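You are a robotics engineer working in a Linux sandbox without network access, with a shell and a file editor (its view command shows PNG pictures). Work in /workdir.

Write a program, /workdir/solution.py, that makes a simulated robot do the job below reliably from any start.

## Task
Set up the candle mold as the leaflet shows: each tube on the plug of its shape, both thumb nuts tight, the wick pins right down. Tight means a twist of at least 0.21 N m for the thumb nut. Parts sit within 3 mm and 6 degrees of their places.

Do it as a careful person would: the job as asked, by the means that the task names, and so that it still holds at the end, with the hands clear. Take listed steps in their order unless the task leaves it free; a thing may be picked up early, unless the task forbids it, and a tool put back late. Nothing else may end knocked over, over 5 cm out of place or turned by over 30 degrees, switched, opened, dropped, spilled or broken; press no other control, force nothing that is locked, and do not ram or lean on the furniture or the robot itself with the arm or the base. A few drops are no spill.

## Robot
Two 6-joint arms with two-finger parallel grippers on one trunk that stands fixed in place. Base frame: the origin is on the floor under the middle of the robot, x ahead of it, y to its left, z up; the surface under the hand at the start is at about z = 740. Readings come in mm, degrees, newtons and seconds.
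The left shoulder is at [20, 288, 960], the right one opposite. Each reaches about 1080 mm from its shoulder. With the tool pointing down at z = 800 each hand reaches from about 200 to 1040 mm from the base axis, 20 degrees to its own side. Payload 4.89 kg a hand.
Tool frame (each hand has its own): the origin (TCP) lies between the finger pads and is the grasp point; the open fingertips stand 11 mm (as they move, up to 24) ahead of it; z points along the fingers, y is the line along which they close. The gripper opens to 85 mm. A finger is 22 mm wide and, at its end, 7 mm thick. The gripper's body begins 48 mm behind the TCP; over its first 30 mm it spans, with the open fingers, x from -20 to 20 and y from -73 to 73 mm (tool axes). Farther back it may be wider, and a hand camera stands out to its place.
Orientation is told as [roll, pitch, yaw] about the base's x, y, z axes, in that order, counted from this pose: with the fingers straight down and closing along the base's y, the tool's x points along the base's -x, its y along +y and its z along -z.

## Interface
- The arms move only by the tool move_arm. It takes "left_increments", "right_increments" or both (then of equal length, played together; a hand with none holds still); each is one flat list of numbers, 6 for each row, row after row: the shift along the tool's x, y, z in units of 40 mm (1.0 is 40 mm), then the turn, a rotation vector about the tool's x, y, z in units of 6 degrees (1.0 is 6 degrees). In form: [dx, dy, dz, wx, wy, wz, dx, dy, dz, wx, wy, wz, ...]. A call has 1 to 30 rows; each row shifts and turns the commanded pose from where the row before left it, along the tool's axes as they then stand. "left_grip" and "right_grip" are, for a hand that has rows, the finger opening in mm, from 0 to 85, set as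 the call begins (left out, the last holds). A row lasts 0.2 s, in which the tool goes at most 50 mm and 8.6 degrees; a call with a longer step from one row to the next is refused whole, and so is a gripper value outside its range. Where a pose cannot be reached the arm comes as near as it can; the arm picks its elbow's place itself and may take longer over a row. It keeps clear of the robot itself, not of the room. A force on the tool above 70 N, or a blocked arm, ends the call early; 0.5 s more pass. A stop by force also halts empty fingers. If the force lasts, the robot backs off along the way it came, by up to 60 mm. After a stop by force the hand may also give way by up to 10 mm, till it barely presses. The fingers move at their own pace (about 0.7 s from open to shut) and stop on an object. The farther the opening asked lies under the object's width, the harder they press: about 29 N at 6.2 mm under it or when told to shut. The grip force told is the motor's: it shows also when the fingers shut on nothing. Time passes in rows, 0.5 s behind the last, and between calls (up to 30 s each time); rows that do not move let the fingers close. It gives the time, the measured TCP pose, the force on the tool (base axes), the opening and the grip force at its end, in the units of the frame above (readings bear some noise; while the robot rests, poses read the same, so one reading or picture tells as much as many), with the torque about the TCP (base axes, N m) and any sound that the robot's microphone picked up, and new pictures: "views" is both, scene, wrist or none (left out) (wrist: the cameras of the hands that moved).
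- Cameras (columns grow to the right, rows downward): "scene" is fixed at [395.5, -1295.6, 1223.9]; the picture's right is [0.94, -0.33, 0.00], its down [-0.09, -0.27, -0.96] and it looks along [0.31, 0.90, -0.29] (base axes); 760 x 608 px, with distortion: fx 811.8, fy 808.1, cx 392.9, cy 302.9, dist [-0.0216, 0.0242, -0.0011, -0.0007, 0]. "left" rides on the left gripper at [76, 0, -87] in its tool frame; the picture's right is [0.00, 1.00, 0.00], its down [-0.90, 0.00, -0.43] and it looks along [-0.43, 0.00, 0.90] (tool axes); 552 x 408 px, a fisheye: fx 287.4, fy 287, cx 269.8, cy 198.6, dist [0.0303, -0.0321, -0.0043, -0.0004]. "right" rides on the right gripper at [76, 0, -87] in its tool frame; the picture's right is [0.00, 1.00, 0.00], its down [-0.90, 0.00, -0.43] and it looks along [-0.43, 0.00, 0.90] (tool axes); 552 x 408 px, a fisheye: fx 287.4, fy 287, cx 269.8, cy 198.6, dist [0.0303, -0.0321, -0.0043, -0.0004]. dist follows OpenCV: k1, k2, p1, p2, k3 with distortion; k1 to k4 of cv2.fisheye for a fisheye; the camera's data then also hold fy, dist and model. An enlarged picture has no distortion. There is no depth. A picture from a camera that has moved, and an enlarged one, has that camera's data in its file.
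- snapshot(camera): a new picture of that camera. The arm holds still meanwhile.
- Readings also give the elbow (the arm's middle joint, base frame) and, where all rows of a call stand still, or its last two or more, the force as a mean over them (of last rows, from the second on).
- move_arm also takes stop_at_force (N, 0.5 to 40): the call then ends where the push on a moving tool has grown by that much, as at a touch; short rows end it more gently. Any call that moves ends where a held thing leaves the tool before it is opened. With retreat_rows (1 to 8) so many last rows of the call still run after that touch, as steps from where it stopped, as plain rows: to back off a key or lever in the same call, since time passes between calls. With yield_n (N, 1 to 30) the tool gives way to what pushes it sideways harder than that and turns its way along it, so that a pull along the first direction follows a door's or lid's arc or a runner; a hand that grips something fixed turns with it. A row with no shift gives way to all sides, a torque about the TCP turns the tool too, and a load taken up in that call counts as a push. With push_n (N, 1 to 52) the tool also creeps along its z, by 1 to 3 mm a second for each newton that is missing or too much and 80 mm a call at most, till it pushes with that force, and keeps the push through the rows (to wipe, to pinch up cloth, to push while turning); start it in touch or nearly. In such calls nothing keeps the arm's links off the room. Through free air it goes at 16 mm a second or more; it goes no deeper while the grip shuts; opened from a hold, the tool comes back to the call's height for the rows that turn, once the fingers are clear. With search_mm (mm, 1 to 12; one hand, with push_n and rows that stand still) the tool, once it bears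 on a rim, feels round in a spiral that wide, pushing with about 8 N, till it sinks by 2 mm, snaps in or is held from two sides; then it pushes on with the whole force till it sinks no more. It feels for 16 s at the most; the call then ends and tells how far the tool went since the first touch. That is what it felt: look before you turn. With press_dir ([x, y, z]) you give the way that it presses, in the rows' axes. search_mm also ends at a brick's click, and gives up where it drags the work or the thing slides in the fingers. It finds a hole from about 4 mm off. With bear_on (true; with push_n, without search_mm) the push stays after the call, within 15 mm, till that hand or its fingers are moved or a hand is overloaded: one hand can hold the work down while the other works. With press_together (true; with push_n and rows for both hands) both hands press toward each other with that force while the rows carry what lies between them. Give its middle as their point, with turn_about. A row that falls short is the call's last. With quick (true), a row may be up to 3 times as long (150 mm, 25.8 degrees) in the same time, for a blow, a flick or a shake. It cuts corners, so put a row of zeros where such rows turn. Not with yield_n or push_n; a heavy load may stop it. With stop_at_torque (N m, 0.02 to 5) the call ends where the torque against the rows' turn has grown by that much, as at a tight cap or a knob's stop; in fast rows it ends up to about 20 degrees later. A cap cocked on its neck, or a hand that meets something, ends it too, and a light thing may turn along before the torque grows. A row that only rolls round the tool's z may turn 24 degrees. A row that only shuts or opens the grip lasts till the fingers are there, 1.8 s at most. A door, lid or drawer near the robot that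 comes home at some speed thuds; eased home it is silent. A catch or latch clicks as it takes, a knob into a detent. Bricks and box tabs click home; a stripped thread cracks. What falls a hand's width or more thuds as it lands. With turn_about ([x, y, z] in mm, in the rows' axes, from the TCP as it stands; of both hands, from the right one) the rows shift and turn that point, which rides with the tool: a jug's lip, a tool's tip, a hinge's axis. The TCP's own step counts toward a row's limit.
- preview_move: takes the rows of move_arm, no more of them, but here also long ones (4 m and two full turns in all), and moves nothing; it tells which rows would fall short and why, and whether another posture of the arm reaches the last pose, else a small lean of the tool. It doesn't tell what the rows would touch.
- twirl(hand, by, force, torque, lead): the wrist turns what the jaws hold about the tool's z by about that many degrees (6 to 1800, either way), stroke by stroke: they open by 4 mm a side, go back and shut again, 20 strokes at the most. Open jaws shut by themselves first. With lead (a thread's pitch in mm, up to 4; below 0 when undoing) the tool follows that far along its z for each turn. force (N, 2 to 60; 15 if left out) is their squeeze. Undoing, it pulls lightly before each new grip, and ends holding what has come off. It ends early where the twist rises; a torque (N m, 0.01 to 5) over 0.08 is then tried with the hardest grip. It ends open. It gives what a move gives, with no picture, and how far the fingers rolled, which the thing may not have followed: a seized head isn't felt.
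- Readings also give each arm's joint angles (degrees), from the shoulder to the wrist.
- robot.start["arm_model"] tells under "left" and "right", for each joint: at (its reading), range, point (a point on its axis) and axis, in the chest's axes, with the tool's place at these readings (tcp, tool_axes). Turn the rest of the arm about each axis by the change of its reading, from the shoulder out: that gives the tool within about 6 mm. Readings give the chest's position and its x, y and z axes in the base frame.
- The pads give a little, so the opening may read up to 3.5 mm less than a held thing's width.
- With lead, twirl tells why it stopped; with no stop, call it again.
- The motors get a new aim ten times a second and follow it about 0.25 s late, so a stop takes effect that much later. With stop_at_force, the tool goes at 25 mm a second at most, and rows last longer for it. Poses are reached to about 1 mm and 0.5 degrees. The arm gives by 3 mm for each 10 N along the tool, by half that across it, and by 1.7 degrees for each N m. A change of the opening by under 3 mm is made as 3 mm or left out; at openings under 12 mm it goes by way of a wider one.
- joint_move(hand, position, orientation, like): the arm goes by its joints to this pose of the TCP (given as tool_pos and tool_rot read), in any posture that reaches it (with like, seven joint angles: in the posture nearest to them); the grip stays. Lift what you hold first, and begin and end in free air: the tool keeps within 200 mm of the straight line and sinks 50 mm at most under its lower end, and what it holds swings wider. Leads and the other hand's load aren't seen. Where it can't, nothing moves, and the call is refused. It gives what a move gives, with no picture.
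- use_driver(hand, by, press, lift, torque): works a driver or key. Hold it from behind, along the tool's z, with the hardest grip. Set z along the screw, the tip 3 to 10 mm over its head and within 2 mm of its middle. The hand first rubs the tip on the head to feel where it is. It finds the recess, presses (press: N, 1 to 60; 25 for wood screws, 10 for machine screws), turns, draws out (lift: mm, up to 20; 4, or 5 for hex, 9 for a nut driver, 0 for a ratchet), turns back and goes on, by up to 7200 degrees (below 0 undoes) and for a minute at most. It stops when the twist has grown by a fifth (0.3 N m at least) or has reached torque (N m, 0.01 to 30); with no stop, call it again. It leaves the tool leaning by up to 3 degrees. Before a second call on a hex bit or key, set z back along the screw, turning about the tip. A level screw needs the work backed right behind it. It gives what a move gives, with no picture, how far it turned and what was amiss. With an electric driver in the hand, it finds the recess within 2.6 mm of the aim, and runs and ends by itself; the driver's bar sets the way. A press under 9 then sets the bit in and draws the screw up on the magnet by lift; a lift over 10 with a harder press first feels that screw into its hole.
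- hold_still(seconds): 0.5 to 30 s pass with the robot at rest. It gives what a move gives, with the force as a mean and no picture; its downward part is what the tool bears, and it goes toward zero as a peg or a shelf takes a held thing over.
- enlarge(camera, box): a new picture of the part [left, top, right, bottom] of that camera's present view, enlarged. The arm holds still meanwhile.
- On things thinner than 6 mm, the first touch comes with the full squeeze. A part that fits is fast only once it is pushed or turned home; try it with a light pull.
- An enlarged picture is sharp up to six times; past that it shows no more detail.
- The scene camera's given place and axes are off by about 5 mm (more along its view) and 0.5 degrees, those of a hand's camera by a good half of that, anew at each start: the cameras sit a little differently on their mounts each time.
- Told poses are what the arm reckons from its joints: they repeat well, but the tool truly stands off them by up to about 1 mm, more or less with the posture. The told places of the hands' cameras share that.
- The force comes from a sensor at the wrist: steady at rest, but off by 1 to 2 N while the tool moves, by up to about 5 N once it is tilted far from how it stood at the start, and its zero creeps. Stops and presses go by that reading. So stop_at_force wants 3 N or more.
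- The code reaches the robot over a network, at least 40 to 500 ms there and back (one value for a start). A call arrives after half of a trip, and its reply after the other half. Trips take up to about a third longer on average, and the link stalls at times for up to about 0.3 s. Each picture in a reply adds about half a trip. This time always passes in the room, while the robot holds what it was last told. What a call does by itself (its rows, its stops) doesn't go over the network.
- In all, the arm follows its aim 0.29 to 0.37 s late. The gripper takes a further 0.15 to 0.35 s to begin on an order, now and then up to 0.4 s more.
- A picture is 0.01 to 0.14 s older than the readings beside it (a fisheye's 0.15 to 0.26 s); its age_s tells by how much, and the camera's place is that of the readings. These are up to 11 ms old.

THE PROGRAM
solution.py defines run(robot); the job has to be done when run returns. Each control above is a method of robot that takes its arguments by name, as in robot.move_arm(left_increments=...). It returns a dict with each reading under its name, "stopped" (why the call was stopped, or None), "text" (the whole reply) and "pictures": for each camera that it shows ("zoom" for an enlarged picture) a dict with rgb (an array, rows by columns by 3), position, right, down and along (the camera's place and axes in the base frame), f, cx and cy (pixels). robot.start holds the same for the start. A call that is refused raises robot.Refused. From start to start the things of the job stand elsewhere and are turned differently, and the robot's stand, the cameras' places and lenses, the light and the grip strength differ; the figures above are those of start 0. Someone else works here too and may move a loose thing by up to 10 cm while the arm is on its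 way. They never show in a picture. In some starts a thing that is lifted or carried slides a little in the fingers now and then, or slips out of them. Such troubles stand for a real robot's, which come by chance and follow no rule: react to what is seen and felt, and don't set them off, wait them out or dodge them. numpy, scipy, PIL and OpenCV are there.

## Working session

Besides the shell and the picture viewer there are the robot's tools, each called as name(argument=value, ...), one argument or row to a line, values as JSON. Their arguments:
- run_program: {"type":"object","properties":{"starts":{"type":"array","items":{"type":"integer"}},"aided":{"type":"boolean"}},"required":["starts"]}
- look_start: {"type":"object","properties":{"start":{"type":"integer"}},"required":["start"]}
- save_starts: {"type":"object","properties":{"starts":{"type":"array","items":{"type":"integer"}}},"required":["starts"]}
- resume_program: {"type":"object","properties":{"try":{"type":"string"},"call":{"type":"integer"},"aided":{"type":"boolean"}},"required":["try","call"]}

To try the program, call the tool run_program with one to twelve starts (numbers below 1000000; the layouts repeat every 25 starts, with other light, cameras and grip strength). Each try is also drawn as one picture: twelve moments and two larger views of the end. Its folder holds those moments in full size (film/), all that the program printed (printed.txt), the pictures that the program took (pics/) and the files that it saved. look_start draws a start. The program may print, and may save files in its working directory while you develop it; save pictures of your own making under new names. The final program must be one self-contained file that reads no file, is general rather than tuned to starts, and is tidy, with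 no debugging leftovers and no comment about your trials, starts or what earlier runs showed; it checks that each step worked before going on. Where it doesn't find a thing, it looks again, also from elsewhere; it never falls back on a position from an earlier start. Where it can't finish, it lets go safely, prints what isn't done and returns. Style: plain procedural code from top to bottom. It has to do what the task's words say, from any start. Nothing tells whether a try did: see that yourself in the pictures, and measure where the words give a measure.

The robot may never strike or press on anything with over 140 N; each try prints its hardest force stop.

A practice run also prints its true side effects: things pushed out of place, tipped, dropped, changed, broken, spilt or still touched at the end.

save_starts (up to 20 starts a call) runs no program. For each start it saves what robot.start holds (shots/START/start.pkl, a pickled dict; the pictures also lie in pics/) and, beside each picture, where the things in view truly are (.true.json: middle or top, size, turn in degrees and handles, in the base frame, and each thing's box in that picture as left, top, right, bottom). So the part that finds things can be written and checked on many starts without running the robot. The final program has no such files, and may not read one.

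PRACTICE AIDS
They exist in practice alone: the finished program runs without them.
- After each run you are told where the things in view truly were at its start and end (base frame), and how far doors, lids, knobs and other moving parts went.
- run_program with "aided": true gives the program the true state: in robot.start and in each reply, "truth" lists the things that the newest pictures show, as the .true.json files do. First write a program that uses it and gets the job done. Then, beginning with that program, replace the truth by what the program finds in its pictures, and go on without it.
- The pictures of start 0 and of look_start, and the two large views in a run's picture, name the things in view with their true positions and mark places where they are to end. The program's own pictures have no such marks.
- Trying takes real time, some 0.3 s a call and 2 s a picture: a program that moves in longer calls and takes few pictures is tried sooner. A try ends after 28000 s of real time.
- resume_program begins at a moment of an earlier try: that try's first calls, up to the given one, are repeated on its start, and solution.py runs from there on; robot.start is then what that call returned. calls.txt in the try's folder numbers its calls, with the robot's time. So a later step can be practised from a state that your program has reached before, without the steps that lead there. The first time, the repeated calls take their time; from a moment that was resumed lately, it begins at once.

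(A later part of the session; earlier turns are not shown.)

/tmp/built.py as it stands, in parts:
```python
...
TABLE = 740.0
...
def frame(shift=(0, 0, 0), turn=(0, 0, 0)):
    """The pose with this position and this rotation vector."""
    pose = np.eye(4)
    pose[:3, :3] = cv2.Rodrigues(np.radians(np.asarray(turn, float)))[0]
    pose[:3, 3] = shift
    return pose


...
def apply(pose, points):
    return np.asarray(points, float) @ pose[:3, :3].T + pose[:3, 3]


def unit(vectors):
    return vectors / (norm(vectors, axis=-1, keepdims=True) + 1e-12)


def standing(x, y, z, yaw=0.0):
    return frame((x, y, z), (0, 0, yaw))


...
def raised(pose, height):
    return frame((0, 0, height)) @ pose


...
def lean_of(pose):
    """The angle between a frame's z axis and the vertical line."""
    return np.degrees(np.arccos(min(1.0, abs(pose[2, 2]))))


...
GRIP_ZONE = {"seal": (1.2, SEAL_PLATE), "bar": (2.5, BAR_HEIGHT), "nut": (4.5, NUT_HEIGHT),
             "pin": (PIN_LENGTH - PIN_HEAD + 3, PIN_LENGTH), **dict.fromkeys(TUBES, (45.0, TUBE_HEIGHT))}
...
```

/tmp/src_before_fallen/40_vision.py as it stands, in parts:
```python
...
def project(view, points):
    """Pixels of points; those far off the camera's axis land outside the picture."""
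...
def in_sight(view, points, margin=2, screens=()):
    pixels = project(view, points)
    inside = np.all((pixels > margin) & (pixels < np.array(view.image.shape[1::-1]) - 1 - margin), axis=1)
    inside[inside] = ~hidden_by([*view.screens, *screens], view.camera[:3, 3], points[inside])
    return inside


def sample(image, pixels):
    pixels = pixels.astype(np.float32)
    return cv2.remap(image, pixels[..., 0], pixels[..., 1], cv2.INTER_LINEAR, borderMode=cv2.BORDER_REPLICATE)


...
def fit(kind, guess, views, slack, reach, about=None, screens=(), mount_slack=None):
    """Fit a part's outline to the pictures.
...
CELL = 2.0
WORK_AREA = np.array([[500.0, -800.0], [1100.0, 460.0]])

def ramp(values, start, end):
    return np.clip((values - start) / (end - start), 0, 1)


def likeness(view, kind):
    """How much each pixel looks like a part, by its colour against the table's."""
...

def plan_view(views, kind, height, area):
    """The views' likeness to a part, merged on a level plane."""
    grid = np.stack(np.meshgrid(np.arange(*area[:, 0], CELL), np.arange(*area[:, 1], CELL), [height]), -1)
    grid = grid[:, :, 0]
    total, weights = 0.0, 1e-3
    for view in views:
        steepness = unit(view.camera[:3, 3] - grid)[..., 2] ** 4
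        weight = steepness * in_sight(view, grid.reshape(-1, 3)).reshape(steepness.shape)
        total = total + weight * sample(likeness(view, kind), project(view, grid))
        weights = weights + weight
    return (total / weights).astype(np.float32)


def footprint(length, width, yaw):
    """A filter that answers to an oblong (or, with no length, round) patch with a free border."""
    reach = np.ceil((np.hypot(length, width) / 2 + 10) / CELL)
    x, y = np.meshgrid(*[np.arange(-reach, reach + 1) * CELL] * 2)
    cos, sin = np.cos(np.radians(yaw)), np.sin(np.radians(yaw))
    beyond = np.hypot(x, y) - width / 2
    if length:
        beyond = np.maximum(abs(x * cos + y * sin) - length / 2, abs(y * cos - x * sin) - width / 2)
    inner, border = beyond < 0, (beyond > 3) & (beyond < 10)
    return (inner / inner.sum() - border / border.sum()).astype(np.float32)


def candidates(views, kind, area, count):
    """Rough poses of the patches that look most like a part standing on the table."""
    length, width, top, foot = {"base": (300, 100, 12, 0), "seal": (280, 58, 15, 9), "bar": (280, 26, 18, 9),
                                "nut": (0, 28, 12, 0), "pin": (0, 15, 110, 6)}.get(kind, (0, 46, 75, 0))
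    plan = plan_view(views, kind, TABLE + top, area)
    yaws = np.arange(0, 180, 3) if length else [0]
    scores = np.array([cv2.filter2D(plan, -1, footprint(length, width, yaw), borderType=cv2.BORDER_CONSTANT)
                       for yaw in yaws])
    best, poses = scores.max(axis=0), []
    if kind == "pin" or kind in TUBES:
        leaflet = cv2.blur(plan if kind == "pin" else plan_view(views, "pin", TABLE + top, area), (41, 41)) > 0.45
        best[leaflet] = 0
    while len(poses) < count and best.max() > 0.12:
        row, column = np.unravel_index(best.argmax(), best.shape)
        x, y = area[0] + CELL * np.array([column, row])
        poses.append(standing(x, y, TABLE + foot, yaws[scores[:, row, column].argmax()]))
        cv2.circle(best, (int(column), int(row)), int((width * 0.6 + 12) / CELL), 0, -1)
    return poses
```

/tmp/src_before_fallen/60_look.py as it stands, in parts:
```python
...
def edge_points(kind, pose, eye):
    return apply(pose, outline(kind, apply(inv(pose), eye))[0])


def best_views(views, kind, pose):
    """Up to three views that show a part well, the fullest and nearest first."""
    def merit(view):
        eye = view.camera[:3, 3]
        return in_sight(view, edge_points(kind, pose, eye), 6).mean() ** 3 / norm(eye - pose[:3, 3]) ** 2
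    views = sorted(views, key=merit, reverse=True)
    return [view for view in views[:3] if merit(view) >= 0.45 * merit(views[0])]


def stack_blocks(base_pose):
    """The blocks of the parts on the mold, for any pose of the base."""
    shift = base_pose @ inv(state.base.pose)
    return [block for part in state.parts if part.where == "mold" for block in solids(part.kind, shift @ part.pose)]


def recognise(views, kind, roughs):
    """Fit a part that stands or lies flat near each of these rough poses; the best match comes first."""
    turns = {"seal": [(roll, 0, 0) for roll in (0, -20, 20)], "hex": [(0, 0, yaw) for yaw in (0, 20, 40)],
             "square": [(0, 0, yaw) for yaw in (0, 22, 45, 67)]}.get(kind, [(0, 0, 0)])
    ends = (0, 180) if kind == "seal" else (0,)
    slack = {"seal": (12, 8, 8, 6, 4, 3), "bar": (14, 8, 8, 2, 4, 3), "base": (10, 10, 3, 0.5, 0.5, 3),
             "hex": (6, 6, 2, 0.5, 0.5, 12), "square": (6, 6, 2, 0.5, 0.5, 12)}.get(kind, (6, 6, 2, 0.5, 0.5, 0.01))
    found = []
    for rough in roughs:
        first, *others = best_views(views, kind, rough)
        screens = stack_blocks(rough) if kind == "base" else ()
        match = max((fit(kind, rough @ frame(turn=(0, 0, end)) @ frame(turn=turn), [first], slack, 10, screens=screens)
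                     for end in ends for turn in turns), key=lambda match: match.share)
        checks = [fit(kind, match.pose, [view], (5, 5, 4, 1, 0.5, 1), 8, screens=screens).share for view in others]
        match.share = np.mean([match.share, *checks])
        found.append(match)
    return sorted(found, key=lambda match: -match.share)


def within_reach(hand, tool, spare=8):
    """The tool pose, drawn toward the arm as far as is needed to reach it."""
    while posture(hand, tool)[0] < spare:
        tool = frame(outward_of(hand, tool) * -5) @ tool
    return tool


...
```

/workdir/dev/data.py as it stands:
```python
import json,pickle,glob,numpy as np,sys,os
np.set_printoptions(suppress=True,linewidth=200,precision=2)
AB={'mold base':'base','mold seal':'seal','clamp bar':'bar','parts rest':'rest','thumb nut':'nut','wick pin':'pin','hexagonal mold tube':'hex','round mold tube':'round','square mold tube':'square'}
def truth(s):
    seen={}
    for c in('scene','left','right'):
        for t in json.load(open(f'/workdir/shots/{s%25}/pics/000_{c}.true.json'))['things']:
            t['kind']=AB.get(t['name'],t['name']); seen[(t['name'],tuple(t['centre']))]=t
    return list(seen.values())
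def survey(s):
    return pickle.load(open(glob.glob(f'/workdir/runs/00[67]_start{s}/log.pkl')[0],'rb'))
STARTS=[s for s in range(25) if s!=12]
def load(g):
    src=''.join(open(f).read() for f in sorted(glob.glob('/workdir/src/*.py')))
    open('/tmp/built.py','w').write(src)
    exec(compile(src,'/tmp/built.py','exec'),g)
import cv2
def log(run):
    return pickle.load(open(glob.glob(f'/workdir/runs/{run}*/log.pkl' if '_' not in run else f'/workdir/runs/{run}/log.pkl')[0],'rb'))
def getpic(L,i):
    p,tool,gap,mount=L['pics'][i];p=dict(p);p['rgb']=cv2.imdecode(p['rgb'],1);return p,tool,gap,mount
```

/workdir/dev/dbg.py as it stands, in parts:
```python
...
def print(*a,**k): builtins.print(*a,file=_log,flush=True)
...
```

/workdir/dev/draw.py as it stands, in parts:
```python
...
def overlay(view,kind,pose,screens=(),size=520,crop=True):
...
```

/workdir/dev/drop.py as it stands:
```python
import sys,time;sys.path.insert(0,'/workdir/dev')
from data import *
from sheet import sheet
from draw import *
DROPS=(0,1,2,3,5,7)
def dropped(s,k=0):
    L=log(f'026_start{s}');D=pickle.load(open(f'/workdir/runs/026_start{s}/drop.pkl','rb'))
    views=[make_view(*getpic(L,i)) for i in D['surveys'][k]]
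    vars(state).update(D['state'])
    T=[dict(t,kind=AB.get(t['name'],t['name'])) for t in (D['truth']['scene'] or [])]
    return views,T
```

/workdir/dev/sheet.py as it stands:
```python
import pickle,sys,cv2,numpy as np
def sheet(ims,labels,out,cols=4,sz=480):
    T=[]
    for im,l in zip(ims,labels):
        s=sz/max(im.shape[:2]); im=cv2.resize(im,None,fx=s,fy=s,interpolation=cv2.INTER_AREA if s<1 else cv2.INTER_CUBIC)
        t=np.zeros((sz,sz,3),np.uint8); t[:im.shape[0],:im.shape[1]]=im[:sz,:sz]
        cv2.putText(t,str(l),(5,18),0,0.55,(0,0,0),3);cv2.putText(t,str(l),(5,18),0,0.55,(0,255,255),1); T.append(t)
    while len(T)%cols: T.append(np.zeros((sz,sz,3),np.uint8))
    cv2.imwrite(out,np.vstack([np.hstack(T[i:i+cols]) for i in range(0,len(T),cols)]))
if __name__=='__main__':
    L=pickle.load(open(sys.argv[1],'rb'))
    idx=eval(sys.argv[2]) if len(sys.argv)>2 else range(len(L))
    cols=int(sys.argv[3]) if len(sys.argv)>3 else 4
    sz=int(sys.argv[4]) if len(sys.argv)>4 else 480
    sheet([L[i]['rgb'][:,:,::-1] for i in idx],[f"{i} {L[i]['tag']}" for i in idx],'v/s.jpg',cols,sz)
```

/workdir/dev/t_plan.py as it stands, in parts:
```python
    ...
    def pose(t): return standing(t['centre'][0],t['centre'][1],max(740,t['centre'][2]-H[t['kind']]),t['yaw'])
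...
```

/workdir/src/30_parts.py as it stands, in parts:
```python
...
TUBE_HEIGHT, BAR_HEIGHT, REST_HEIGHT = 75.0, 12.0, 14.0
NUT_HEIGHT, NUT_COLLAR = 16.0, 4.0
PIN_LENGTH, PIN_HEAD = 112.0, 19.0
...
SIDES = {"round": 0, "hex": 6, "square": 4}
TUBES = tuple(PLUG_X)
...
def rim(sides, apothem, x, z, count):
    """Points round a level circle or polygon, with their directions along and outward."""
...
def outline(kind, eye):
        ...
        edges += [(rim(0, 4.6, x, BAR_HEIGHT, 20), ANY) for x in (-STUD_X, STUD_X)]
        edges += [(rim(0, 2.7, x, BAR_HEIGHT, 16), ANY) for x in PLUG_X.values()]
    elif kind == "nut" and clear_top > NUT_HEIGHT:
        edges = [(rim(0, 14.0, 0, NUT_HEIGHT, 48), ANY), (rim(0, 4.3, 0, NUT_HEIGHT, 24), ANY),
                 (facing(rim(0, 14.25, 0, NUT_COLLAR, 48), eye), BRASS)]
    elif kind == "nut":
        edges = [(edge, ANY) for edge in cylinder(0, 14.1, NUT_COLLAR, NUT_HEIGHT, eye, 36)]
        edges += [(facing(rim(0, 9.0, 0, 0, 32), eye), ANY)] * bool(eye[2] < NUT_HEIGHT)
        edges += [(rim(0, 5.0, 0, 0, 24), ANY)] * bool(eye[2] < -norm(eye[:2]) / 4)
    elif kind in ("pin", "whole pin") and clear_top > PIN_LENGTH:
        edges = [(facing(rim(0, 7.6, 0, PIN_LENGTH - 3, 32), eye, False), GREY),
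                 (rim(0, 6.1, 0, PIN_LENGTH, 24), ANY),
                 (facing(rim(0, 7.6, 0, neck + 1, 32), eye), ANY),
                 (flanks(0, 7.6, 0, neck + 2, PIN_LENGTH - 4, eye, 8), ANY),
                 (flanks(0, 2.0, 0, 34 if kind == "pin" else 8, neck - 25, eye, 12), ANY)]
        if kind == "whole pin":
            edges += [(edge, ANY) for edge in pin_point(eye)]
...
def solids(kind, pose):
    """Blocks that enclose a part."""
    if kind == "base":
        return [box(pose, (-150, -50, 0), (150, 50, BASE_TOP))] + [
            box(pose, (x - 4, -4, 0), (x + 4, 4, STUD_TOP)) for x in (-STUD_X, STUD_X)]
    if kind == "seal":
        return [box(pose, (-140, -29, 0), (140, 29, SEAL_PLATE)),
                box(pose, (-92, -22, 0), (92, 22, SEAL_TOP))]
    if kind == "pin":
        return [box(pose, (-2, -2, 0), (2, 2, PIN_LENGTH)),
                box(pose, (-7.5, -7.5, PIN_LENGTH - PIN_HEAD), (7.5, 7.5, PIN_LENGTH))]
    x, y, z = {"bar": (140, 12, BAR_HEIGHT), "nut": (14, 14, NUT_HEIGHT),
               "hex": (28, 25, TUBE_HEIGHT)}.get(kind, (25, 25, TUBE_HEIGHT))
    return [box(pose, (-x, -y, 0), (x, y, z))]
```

View /workdir/v/s.jpg

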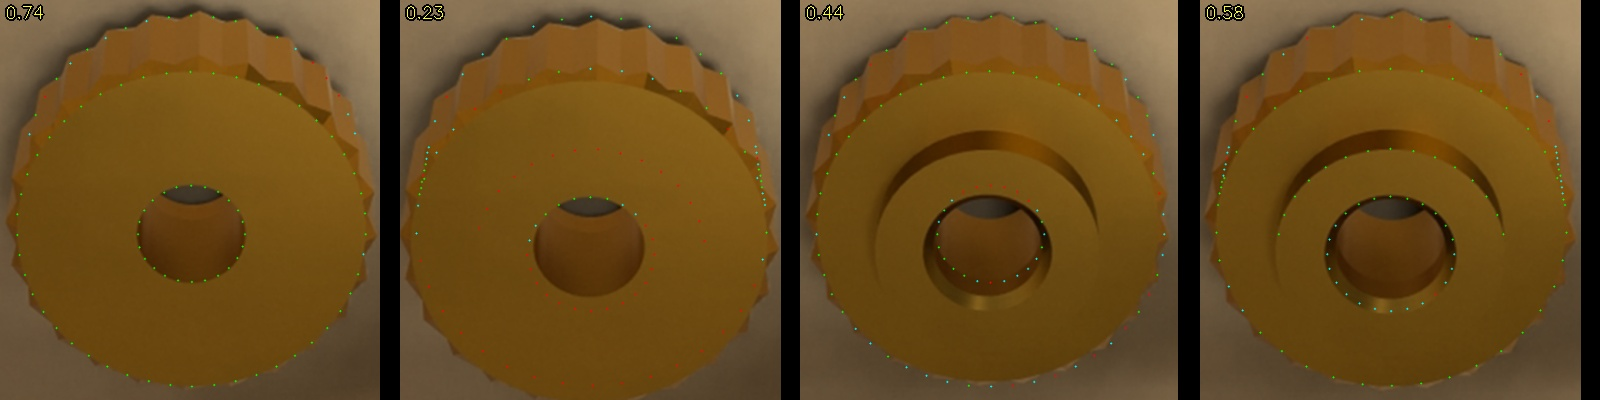

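```bash
cd /workdir && python3 - <<'E'
p='src/30_parts.py';s=open(p).read()
s=s.replace("rim(0, 5.0, 0, 0, 24)","rim(0, 5.25, 0, 0, 24)")
open(p,'w').write(s)
p='src/40_vision.py';s=open(p).read()
s=s.replace('''    if kind == "pin":
        return ramp(blue - red, 0.08, 0.22) * ramp(green, -0.35, -0.1)
''','''    if kind == "bright metal":
        return ramp(blue - red, 0.08, 0.22) * ramp(green, -0.35, -0.1)
    if kind == "bare table":
        relief = cv2.morphologyEx(cv2.GaussianBlur(green, (0, 0), 1), cv2.MORPH_GRADIENT, np.ones((7, 7)))
        return ramp(relief, 0.25, 0.15) * ramp(abs(blue - red), 0.3, 0.2) * ramp(green, -0.7, -0.5)
''')
s=s[:s.index('def plan_view')]+'''def plan_view(views, kind, height):
    """The views' likeness to something, merged on a level plane at a height over the table."""
    grid = np.stack(np.meshgrid(*(np.arange(*span, CELL) for span in WORK_AREA.T), [TABLE + height]), -1)[:, :, 0]
    total, weights = 0.0, 1e-3
    for view in views:
        steepness = unit(view.camera[:3, 3] - grid)[..., 2] ** 4
        weight = steepness * in_sight(view, grid.reshape(-1, 3)).reshape(steepness.shape)
        total = total + weight * sample(likeness(view, kind), project(view, grid))
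        weights = weights + weight
    return (total / weights).astype(np.float32)


'''+s[s.index('def footprint'):s.index('def candidates')]+'''def peaks(score, least, apart, count):
    """The cells of a plan with the highest scores, some way apart: column, row and place on the table."""
    score, found = score.copy(), []
    while len(found) < count and score.max() > least:
        row, column = np.unravel_index(score.argmax(), score.shape)
        found.append((column, row, WORK_AREA[0] + CELL * np.array([column, row])))
        cv2.circle(score, (int(column), int(row)), int(apart / CELL), 0, -1)
    return found


def patches(views, kind, length, width, height, count=6):
    """Poses on the table under the patches of this look, size and height that stand out most."""
    plan = plan_view(views, kind, height)
    yaws = np.arange(0, 180, 3) if length else [0]
    scores = np.array([cv2.filter2D(plan, -1, footprint(length, width, yaw), borderType=cv2.BORDER_CONSTANT)
                       for yaw in yaws])
    leaflet = cv2.blur(plan_view(views, "bright metal", height), (61, 61)) > 0.42
    return [standing(*place, TABLE, yaws[scores[:, row, column].argmax()])
            for column, row, place in peaks(scores.max(axis=0) * ~leaflet, 0.12, width * 0.6 + 12, count)]


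def lying(spot, height, along, yaw=0.0, pitch=0.0):
    """The pose of a part on its side, with the point that far along its axis at a height over a spot."""
    return spot @ standing(0, 0, height, yaw) @ frame(turn=(0, 90 + pitch, 0)) @ standing(0, 0, -along, 90)


def nut_stances(spot):
    """A nut on a spot: upright, upside down, and on its edge."""
    return [spot, spot @ frame((0, 0, NUT_HEIGHT), (180, 0, 0))] + [lying(spot, 14, 10, yaw) for yaw in range(0, 360, 30)]


def upright_guesses(views, kind):
    """For each patch that may be a part as it was laid out, the poses that it may have there."""
    if kind == "base":
        return [[spot] for spot in patches(views, kind, 300, 100, 12, 3)]
    if kind == "seal":
        return [[spot @ standing(0, 0, 9, end) @ frame(turn=(roll, 0, 0)) for end in (0, 180) for roll in (0, -20, 20)]
                for spot in patches(views, kind, 280, 58, 15, 2)]
    if kind == "bar":
        return [[raised(spot, height) for height in (0, 7, REST_HEIGHT)] for spot in patches(views, kind, 280, 26, 18, 2)]
    if kind == "nut":
        return [[spot] for spot in patches(views, kind, 0, 28, 12)]
    if kind == "pin":
        return [[raised(spot, 6)] for spot in patches(views, "bright metal", 0, 15, 110)]
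    yaws = {"round": (0,), "hex": (0, 20, 40), "square": (0, 22, 45, 67)}[kind]
    return [[spot @ standing(0, 0, 0, yaw) for yaw in yaws] for spot in patches(views, kind, 0, 46, 75)]


def fallen_guesses(views, kind):
    """The same for a part that has been dropped; a pin's point may have come to rest on something."""
    if kind == "nut":
        return [nut_stances(raised(spot, floor)) for floor in (0, BASE_TOP) for spot in patches(views, kind, 0, 26, floor + 14, 3)]
    if kind == "pin":
        return [[lying(spot, floor + 7.5, PIN_LENGTH - PIN_HEAD / 2, yaw, pitch) for yaw in range(0, 360, 12) for pitch in (0, 18)]
                for floor in (0, BASE_TOP) for spot in patches(views, "bright metal", 0, 17, floor + 11, 4)]
    if kind in TUBES:
        return [[lying(spot, 25, TUBE_HEIGHT / 2, yaw) for yaw in (0, -15, 15)]
                for spot in patches(views, "bright metal", 75, 36, 47, 4)]
    return []


def free_spots(views):
    """Poses on the table that have bare table all round them, each with its free radius."""
    bare = np.pad(plan_view(views, "bare table", 5) > 0.6, 1).astype(np.uint8)
    room = cv2.distanceTransform(bare, cv2.DIST_L2, 5)[1:-1, 1:-1] * CELL
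    return [(standing(*place, TABLE), room[row, column]) for column, row, place in peaks(room, 45, 60, 40)]
'''
s=s.replace("WORK_AREA = np.array([[500.0, -800.0], [1100.0, 460.0]])","WORK_AREA = np.array([[440.0, -800.0], [1100.0, 460.0]])")
open(p,'w').write(s)
p='src/60_look.py';s=open(p).read()
a=s.index('def recognise');b=s.index('def within_reach')
s=s[:a]+'''def middle_of(kind, pose):
    """A part's frame, shifted to the middle of the zone where it is gripped."""
    return pose @ frame((0, 0, np.mean(GRIP_ZONE[kind]) if kind in GRIP_ZONE else 0))


def slack_of(kind, pose):
    """How far a rough pose of a part may be off, along and about the part's axes."""
    if kind in ("seal", "bar", "base"):
        return {"seal": (12, 8, 8, 6, 4, 3), "bar": (14, 8, 5, 2, 4, 3), "base": (10, 10, 3, 0.5, 0.5, 3)}[kind]
    spin = 10 if SIDES.get(kind) else 0.01
    if lean_of(pose) > 45:
        return (5, 3, 6, 10 if kind == "pin" else 2, 10, spin / 5)
    tilt = 0.5 if pose[2, 3] < TABLE + 20 else 4
    return (6, 6, 2 + tilt, tilt, tilt, spin)


def recognise(views, kind, groups):
    """Of each group of guesses, the one that fits the pictures best; the best match of all comes first."""
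    found = []
    for guesses in groups:
        chosen = best_views(views, kind, guesses[0])
        screens = stack_blocks(guesses[0]) if kind == "base" else ()

        def refit(pose, among):
            return fit(kind, pose, among, slack_of(kind, pose), 10, middle_of(kind, pose), screens)

        match = max((refit(guess, chosen[:1]) for guess in guesses), key=lambda match: match.share)
        if kind != "base":
            match = refit(match.pose, chosen)
        match.share = np.mean([fit(kind, match.pose, [view], (5, 5, 4, 1, 0.5, 1), 8, screens=screens).share for view in chosen])
        found.append(match)
    return sorted(found, key=lambda match: -match.share)


'''+s[b:]
open(p,'w').write(s)
E
cat > dev/t_fall.py <<'E'
import sys;sys.path.insert(0,'dev')
from drop import *
ims=[]
for s in eval(sys.argv[1]):
  for k in (0,1):
    V,T=dropped(s,k);out=[];t0=time.time()
    for kind in sys.argv[2].split():
        U=recognise(V,kind,upright_guesses(V,kind));F=recognise(V,kind,fallen_guesses(V,kind));used=set();C=U+F
        H={'nut':8,'pin':56}.get(kind,37.5)
        for t in T:
            if t['kind']==kind:
                d=[norm(apply(c.pose,(0,0,H))-t['centre']) for c in C];near=[i for i in range(len(C)) if d[i]<15]
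                used|=set(near)
                if not near: out.append(f"{kind[:3]}{t['tilt']}:MISS");continue
                i=max(near,key=lambda i:C[i].share);tl=np.degrees(np.arccos(C[i].pose[2,2]))
                out.append(f"{kind[:3]}{t['tilt']}:{C[i].share*100:.0f}"+(f"!{d[i]:.0f}mm,{tl:.0f}d" if d[i]>5 or abs(tl-t['tilt'])>4 else ''))
        out.append('(%s)'%'/'.join('%.0f'%(100*max([c.share for i,c in enumerate(C) if i not in used and (i<len(U))==u] or [0])) for u in (True,False)))
    print(s,*out,f'{time.time()-t0:.0f}s',flush=True)
E
(python3 dev/t_fall.py "(0,1,2)" "pin nut round hex square" > /tmp/a.txt 2>&1 &  python3 dev/t_fall.py "(3,5,7)" "pin nut round hex square" > /tmp/b.txt 2>&1; wait; cat /tmp/a.txt /tmp/b.txt)
```

```text
Still running in the background as job /tmp/bash_jobs.1000/671559970393 (pid 5546).
```

```bash
cat /tmp/a.txt /tmp/b.txt; top -bn1 | head -12; python3 -c "
import os;print(os.environ.get('OMP_NUM_THREADS'),os.cpu_count())"
```

```text
0 pin84:46 pin111:50 pin3:57 (30/66) nut0:82 nut180:71!4mm,0d (0/35) rou0:58 (21/64) hex90:67 (37/44) squ90:66 (26/49) 111s
0 pin84:MISS pin111:48 pin3:55 (32/71) nut0:76 nut180:71!4mm,0d (0/27) rou0:77 (21/63) hex90:76 (47/39) squ90:78 (34/52) 95s
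1 pin2:61 pin99:51!4mm,104d pin3:54 (27/50) nut0:71 nut0:73 (0/25) rou0:62 (51/46) hex0:61 (36/51) squ90:54 (29/52) 112s
1 pin2:61 pin99:54 pin3:50 (25/72) nut0:71 nut0:76 (0/0) rou0:60 (52/43) hex0:65 (38/43) squ90:68 (31/27) 92s
2 pin3:64 pin87:52 pin89:42!2mm,94d (26/67) nut0:81 nut180:70!4mm,0d (0/23) rou90:69 (17/62) hex90:51!5mm,86d (19/50) squ90:62!6mm,94d (21/42) 95s
3 pin3:82 pin111:52 pin3:57 (26/34) nut0:81 nut0:79 (0/0) rou90:72 (36/63) hex90:71 (32/52) squ0:71 (23/43) 104s
3 pin3:47 pin111:54 pin3:56 (34/53) nut0:77 nut0:81 (0/0) rou90:71 (32/69) hex90:71 (31/47) squ0:74 (30/49) 93s
5 (23/58) (78/78) (57/54) (42/57) (25/63) 111s
5 (34/50) (79/79) (62/59) (38/62) (28/73) 108s
7 pin77:54!7mm,83d pin113:52 pin112:51 (26/61) nut0:78 nut0:74 (0/18) rou90:73 (15/55) hex90:53!5mm,94d (15/58) squ90:MISS (16/47) 98s
top - 08:29:43 up  4:33,  0 users,  load average: 5.31, 4.63, 2.61
Tasks: 84 total, 3 running, 81 sleep, 0 d-sleep, 0 stopped, 0 zombie
%Cpu(s): 97.6 us,  2.4 sy,  0.0 ni,  0.0 id,  0.0 wa,  0.0 hi,  0.0 si,  0.0 st 
MiB Mem :   3984.7 total,   3155.1 free,    560.6 used,    499.3 buff/cache     
MiB Swap:      0.0 total,      0.0 free,      0.0 used.   3424.1 avail Mem 

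  PID USER      PR  NI    VIRT    RES    SHR S  %CPU  %MEM     TIME+ COMMAND
 5551 agent     20   0  609372 175288  51312 R 118.9   4.3   9:41.50 python3.13
 5552 agent     20   0  605016 169880  51072 R  79.3   4.2   9:39.51 python3.13
    1 root      10 -10   66084  13756   9968 S   0.0   0.3   1:03.85 process_a+
    2 root      20   0       0      0      0 S   0.0   0.0   0:00.00 kthreadd
    3 root      20   0       0      0      0 S   0.0   0.0   0:00.00 pool_work+
None 2
```

```bash
cd /workdir && kill -- -$(cat /tmp/bash_jobs.1000/671559970393/pid); export OMP_NUM_THREADS=1 OPENBLAS_NUM_THREADS=1; sed -i '1i import os;os.environ["OMP_NUM_THREADS"]=os.environ["OPENBLAS_NUM_THREADS"]="1"' dev/data.py; cat > dev/t_fall2.py <<'E'
import sys;sys.path.insert(0,'dev')
from drop import *
cv2.setNumThreads(1)
ims=[];lab=[];kind=sys.argv[2]
for s,k in eval(sys.argv[1]):
    V,T=dropped(s,k);t0=time.time()
    G=fallen_guesses(V,kind);t1=time.time()
    F=recognise(V,kind,G);print(t1-t0,time.time()-t1)
    for m in F[:6]:
        v=best_views(V,kind,m.pose)[0];ims.append(overlay(v,kind,m.pose,size=300));lab.append(f'{s} {m.share:.2f}')
sheet(ims,lab,'v/s.jpg',6,270)
E
python3 dev/t_fall2.py "[(0,0),(2,0)]" pin
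```

```text
3.0576889514923096 6.72491717338562
2.8721837997436523 6.345913410186768
```

View /workdir/v/s.jpg

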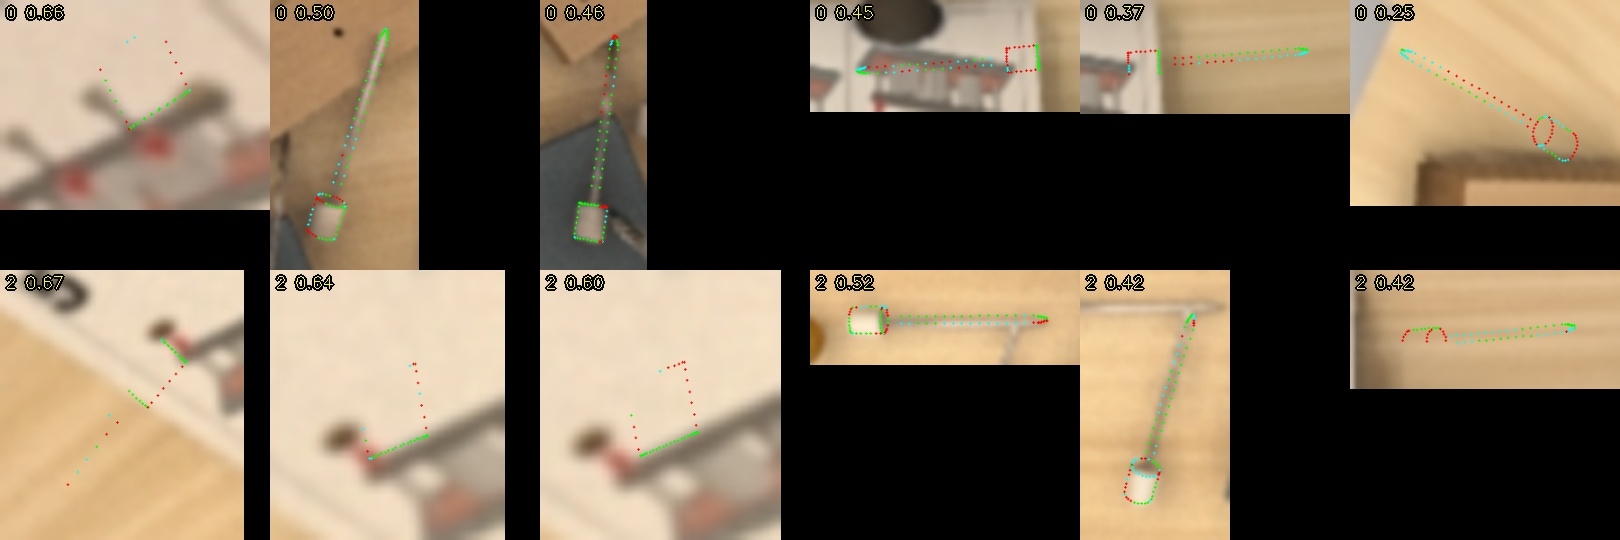

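```bash
cd /workdir && python3 - <<'E'
p='src/40_vision.py';s=open(p).read()
s=s.replace('''    leaflet = cv2.blur(plan_view(views, "bright metal", height), (61, 61)) > 0.42
    return [standing(*place, TABLE, yaws[scores[:, row, column].argmax()])
            for column, row, place in peaks(scores.max(axis=0) * ~leaflet, 0.12, width * 0.6 + 12, count)]
''','''    best = scores.max(axis=0)
    if kind == "bright metal" or kind in TUBES:
        best[leaflet_in(plan_view(views, "bright metal", height) if kind in TUBES else plan)] = 0
    return [standing(*place, TABLE, yaws[scores[:, row, column].argmax()])
            for column, row, place in peaks(best, 0.12, width * 0.6 + 12, count)]
''')
s=s.replace('''def patches(views''','''def leaflet_in(plan):
    """The cells that the leaflet covers: it is as bright as the metal parts, but much wider."""
    bright = cv2.morphologyEx((plan > 0.5).astype(np.uint8), cv2.MORPH_CLOSE, np.ones((41, 1)))
    wide = cv2.morphologyEx(bright, cv2.MORPH_OPEN, np.ones((95, 1)))
    return np.maximum.accumulate(cv2.dilate(wide, np.ones((41, 7))), axis=1) > 0


def patches(views''')
open(p,'w').write(s)
p='src/60_look.py';s=open(p).read()
s=s.replace('''def best_views(views, kind, pose):
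    """Up to three views that show a part well, the fullest and nearest first."""
    def merit(view):
        eye = view.camera[:3, 3]
        return in_sight(view, edge_points(kind, pose, eye), 6).mean() ** 3 / norm(eye - pose[:3, 3]) ** 2
''','''def shown(view, kind, pose):
    """The share of a part's outline that a view takes in."""
    return in_sight(view, edge_points(kind, pose, view.camera[:3, 3]), 6).mean()


def best_views(views, kind, pose):
    """Up to three views that show a part well, the fullest and nearest first."""
    def merit(view):
        return shown(view, kind, pose) ** 3 / norm(view.camera[:3, 3] - pose[:3, 3]) ** 2
''')
s=s.replace('''        match = max((refit(guess, chosen[:1]) for guess in guesses), key=lambda match: match.share)
        if kind != "base":
            match = refit(match.pose, chosen)
''','''        match = max((refit(guess, chosen[:1]) for guess in guesses), key=lambda match: match.support)
        chosen = best_views(views, kind, match.pose)
        if kind != "base":
            match = refit(match.pose, chosen)
''')
open(p,'w').write(s)
E
sed -i 's/^import sys,time;/import sys,time;/; s/^DROPS/cv2.setNumThreads(1)\nDROPS/' dev/drop.py
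python3 - <<'E'
import sys;sys.path.insert(0,'dev')
from drop import *
ims=[]
for s in (0,2,5,7):
    V,T=dropped(s)
    for h in (12,47,110):
        P=plan_view(V,'bright metal',h);im=cv2.cvtColor((P*255).astype(np.uint8),cv2.COLOR_GRAY2BGR);im[leaflet_in(P),0]=255;im[leaflet_in(P),2]//=2
        ims.append(im[100:600].transpose(1,0,2)[::-1,::-1][:200])
    P=plan_view(V,'bare table',5);im=cv2.cvtColor((P*255).astype(np.uint8),cv2.COLOR_GRAY2BGR)
    for sp,r in free_spots(V): cv2.circle(im,tuple(int(v) for v in (sp[:2,3]-WORK_AREA[0])/CELL),int(r/CELL),(0,0,255),1)
    ims.append(im[100:600].transpose(1,0,2)[::-1,::-1])
cv2.imwrite('v/s.jpg',cv2.resize(np.hstack([np.vstack(ims[i:i+4]) for i in range(0,16,4)]),None,fx=.8,fy=.8))
E
```

```text
(no output)
```

View /workdir/v/s.jpg

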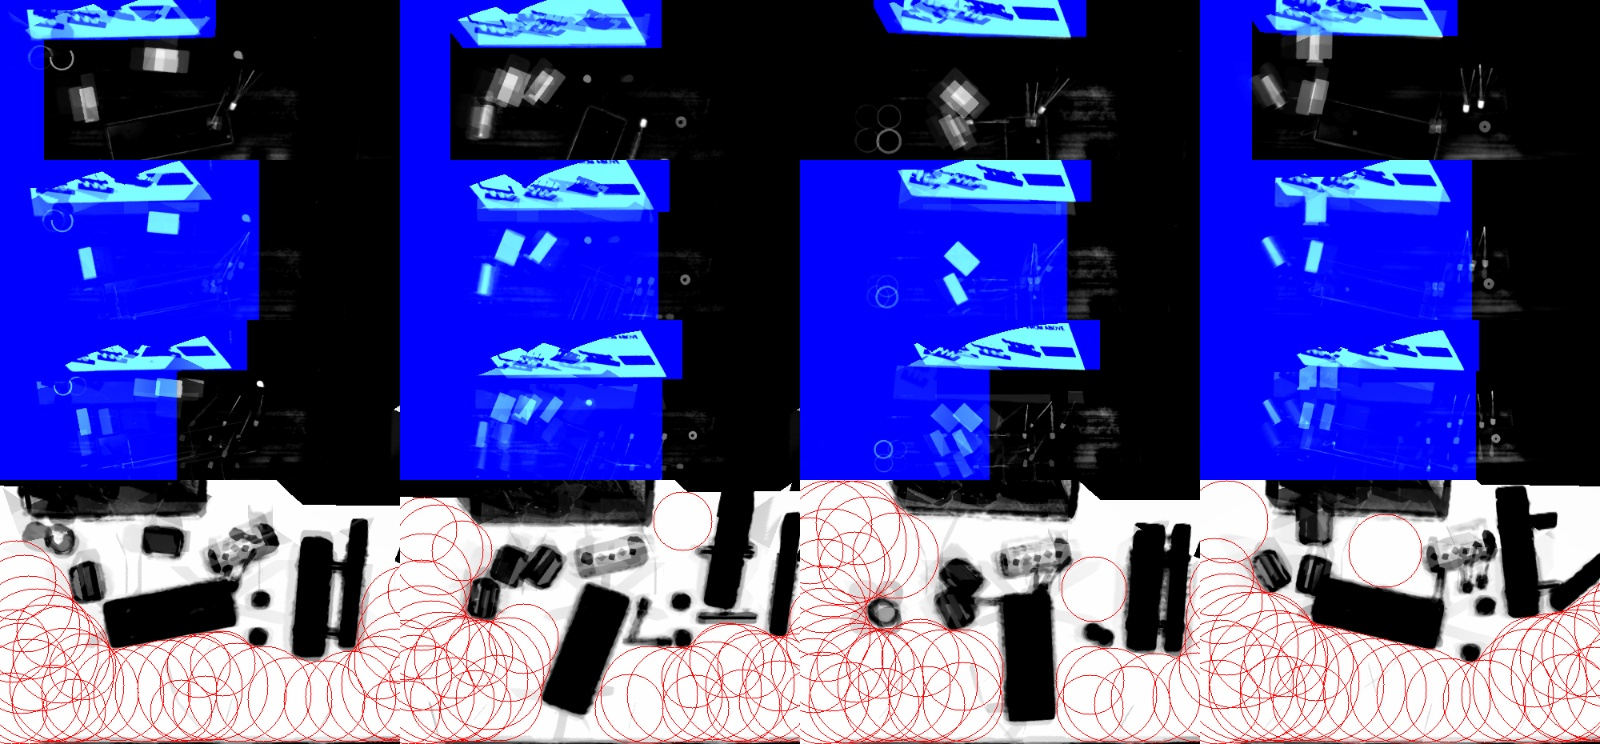

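```bash
cd /workdir && python3 - <<'E'
p='src/40_vision.py';s=open(p).read()
s=s.replace('''    """The cells that the leaflet covers: it is as bright as the metal parts, but much wider."""
    bright = cv2.morphologyEx((plan > 0.5).astype(np.uint8), cv2.MORPH_CLOSE, np.ones((41, 1)))
    wide = cv2.morphologyEx(bright, cv2.MORPH_OPEN, np.ones((95, 1)))
    return np.maximum.accumulate(cv2.dilate(wide, np.ones((41, 7))), axis=1) > 0
''','''    """The cells that the leaflet covers, and those behind it: it is as bright as the metal parts, but much wider."""
    bright = cv2.morphologyEx((plan > 0.5).astype(np.uint8), cv2.MORPH_CLOSE, np.ones((41, 1)))
    wide = cv2.morphologyEx(bright, cv2.MORPH_OPEN, np.ones((121, 1)))
    wide[:, :plan.shape[1] // 2] = 0
    return np.maximum.accumulate(cv2.dilate(wide, np.ones((41, 7))), axis=1) > 0
''')
s=s.replace("[[440.0, -800.0], [1100.0, 460.0]]","[[470.0, -800.0], [1100.0, 460.0]]")
open(p,'w').write(s)
E
(timeout 560 python3 dev/t_fall.py "(0,1,2)" "pin nut round hex square" > /tmp/a.txt 2>&1 &  timeout 560 python3 dev/t_fall.py "(3,7)" "pin nut round hex square" > /tmp/b.txt 2>&1; wait; cat /tmp/a.txt /tmp/b.txt)
```

```text
0 pin84:51 pin111:50 pin3:57 (21/34) nut0:82 nut180:71!5mm,0d (0/0) rou0:58 (18/64) hex90:67 (36/44) squ90:66 (26/49) 29s
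0 pin84:MISS pin111:50 pin3:55 (29/32) nut0:76 nut180:71!4mm,0d (0/13) rou0:77 (22/63) hex90:76 (48/39) squ90:78 (34/52) 27s
1 pin2:61 pin99:54 pin3:54 (27/47) nut0:71 nut0:73 (0/21) rou0:62 (51/42) hex0:61 (36/40) squ90:54 (29/19) 29s
1 pin2:61 pin99:50 pin3:50 (25/37) nut0:71 nut0:76 (0/0) rou0:60 (52/43) hex0:65 (38/43) squ90:68 (31/30) 29s
2 pin3:MISS pin87:54 pin89:42!2mm,94d (23/28) nut0:81 nut180:70!4mm,0d (0/23) rou90:69 (17/62) hex90:58 (19/50) squ90:62!6mm,94d (21/42) 30s
2 pin3:70 pin87:MISS pin89:54 (26/36) nut0:77 nut180:70!4mm,0d (0/0) rou90:60 (25/55) hex90:64 (35/43) squ90:69 (45/42) 28s
3 pin3:82 pin111:52 pin3:59 (17/34) nut0:81 nut0:79 (0/0) rou90:72 (36/64) hex90:71 (32/52) squ0:71 (23/43) 26s
3 pin3:47 pin111:53 pin3:56 (19/28) nut0:77 nut0:81 (0/0) rou90:71 (32/69) hex90:71 (31/47) squ0:74 (29/49) 26s
7 pin77:55 pin113:52 pin112:54!9mm,89d (23/47) nut0:78 nut0:74 (0/20) rou90:73 (15/55) hex90:53!5mm,94d (15/58) squ90:60 (21/47) 29s
7 pin77:58 pin113:52 pin112:35!10mm,97d (27/33) nut0:77 nut0:78 (0/0) rou90:MISS (17/52) hex90:54 (19/20) squ90:MISS (27/38) 28s
```

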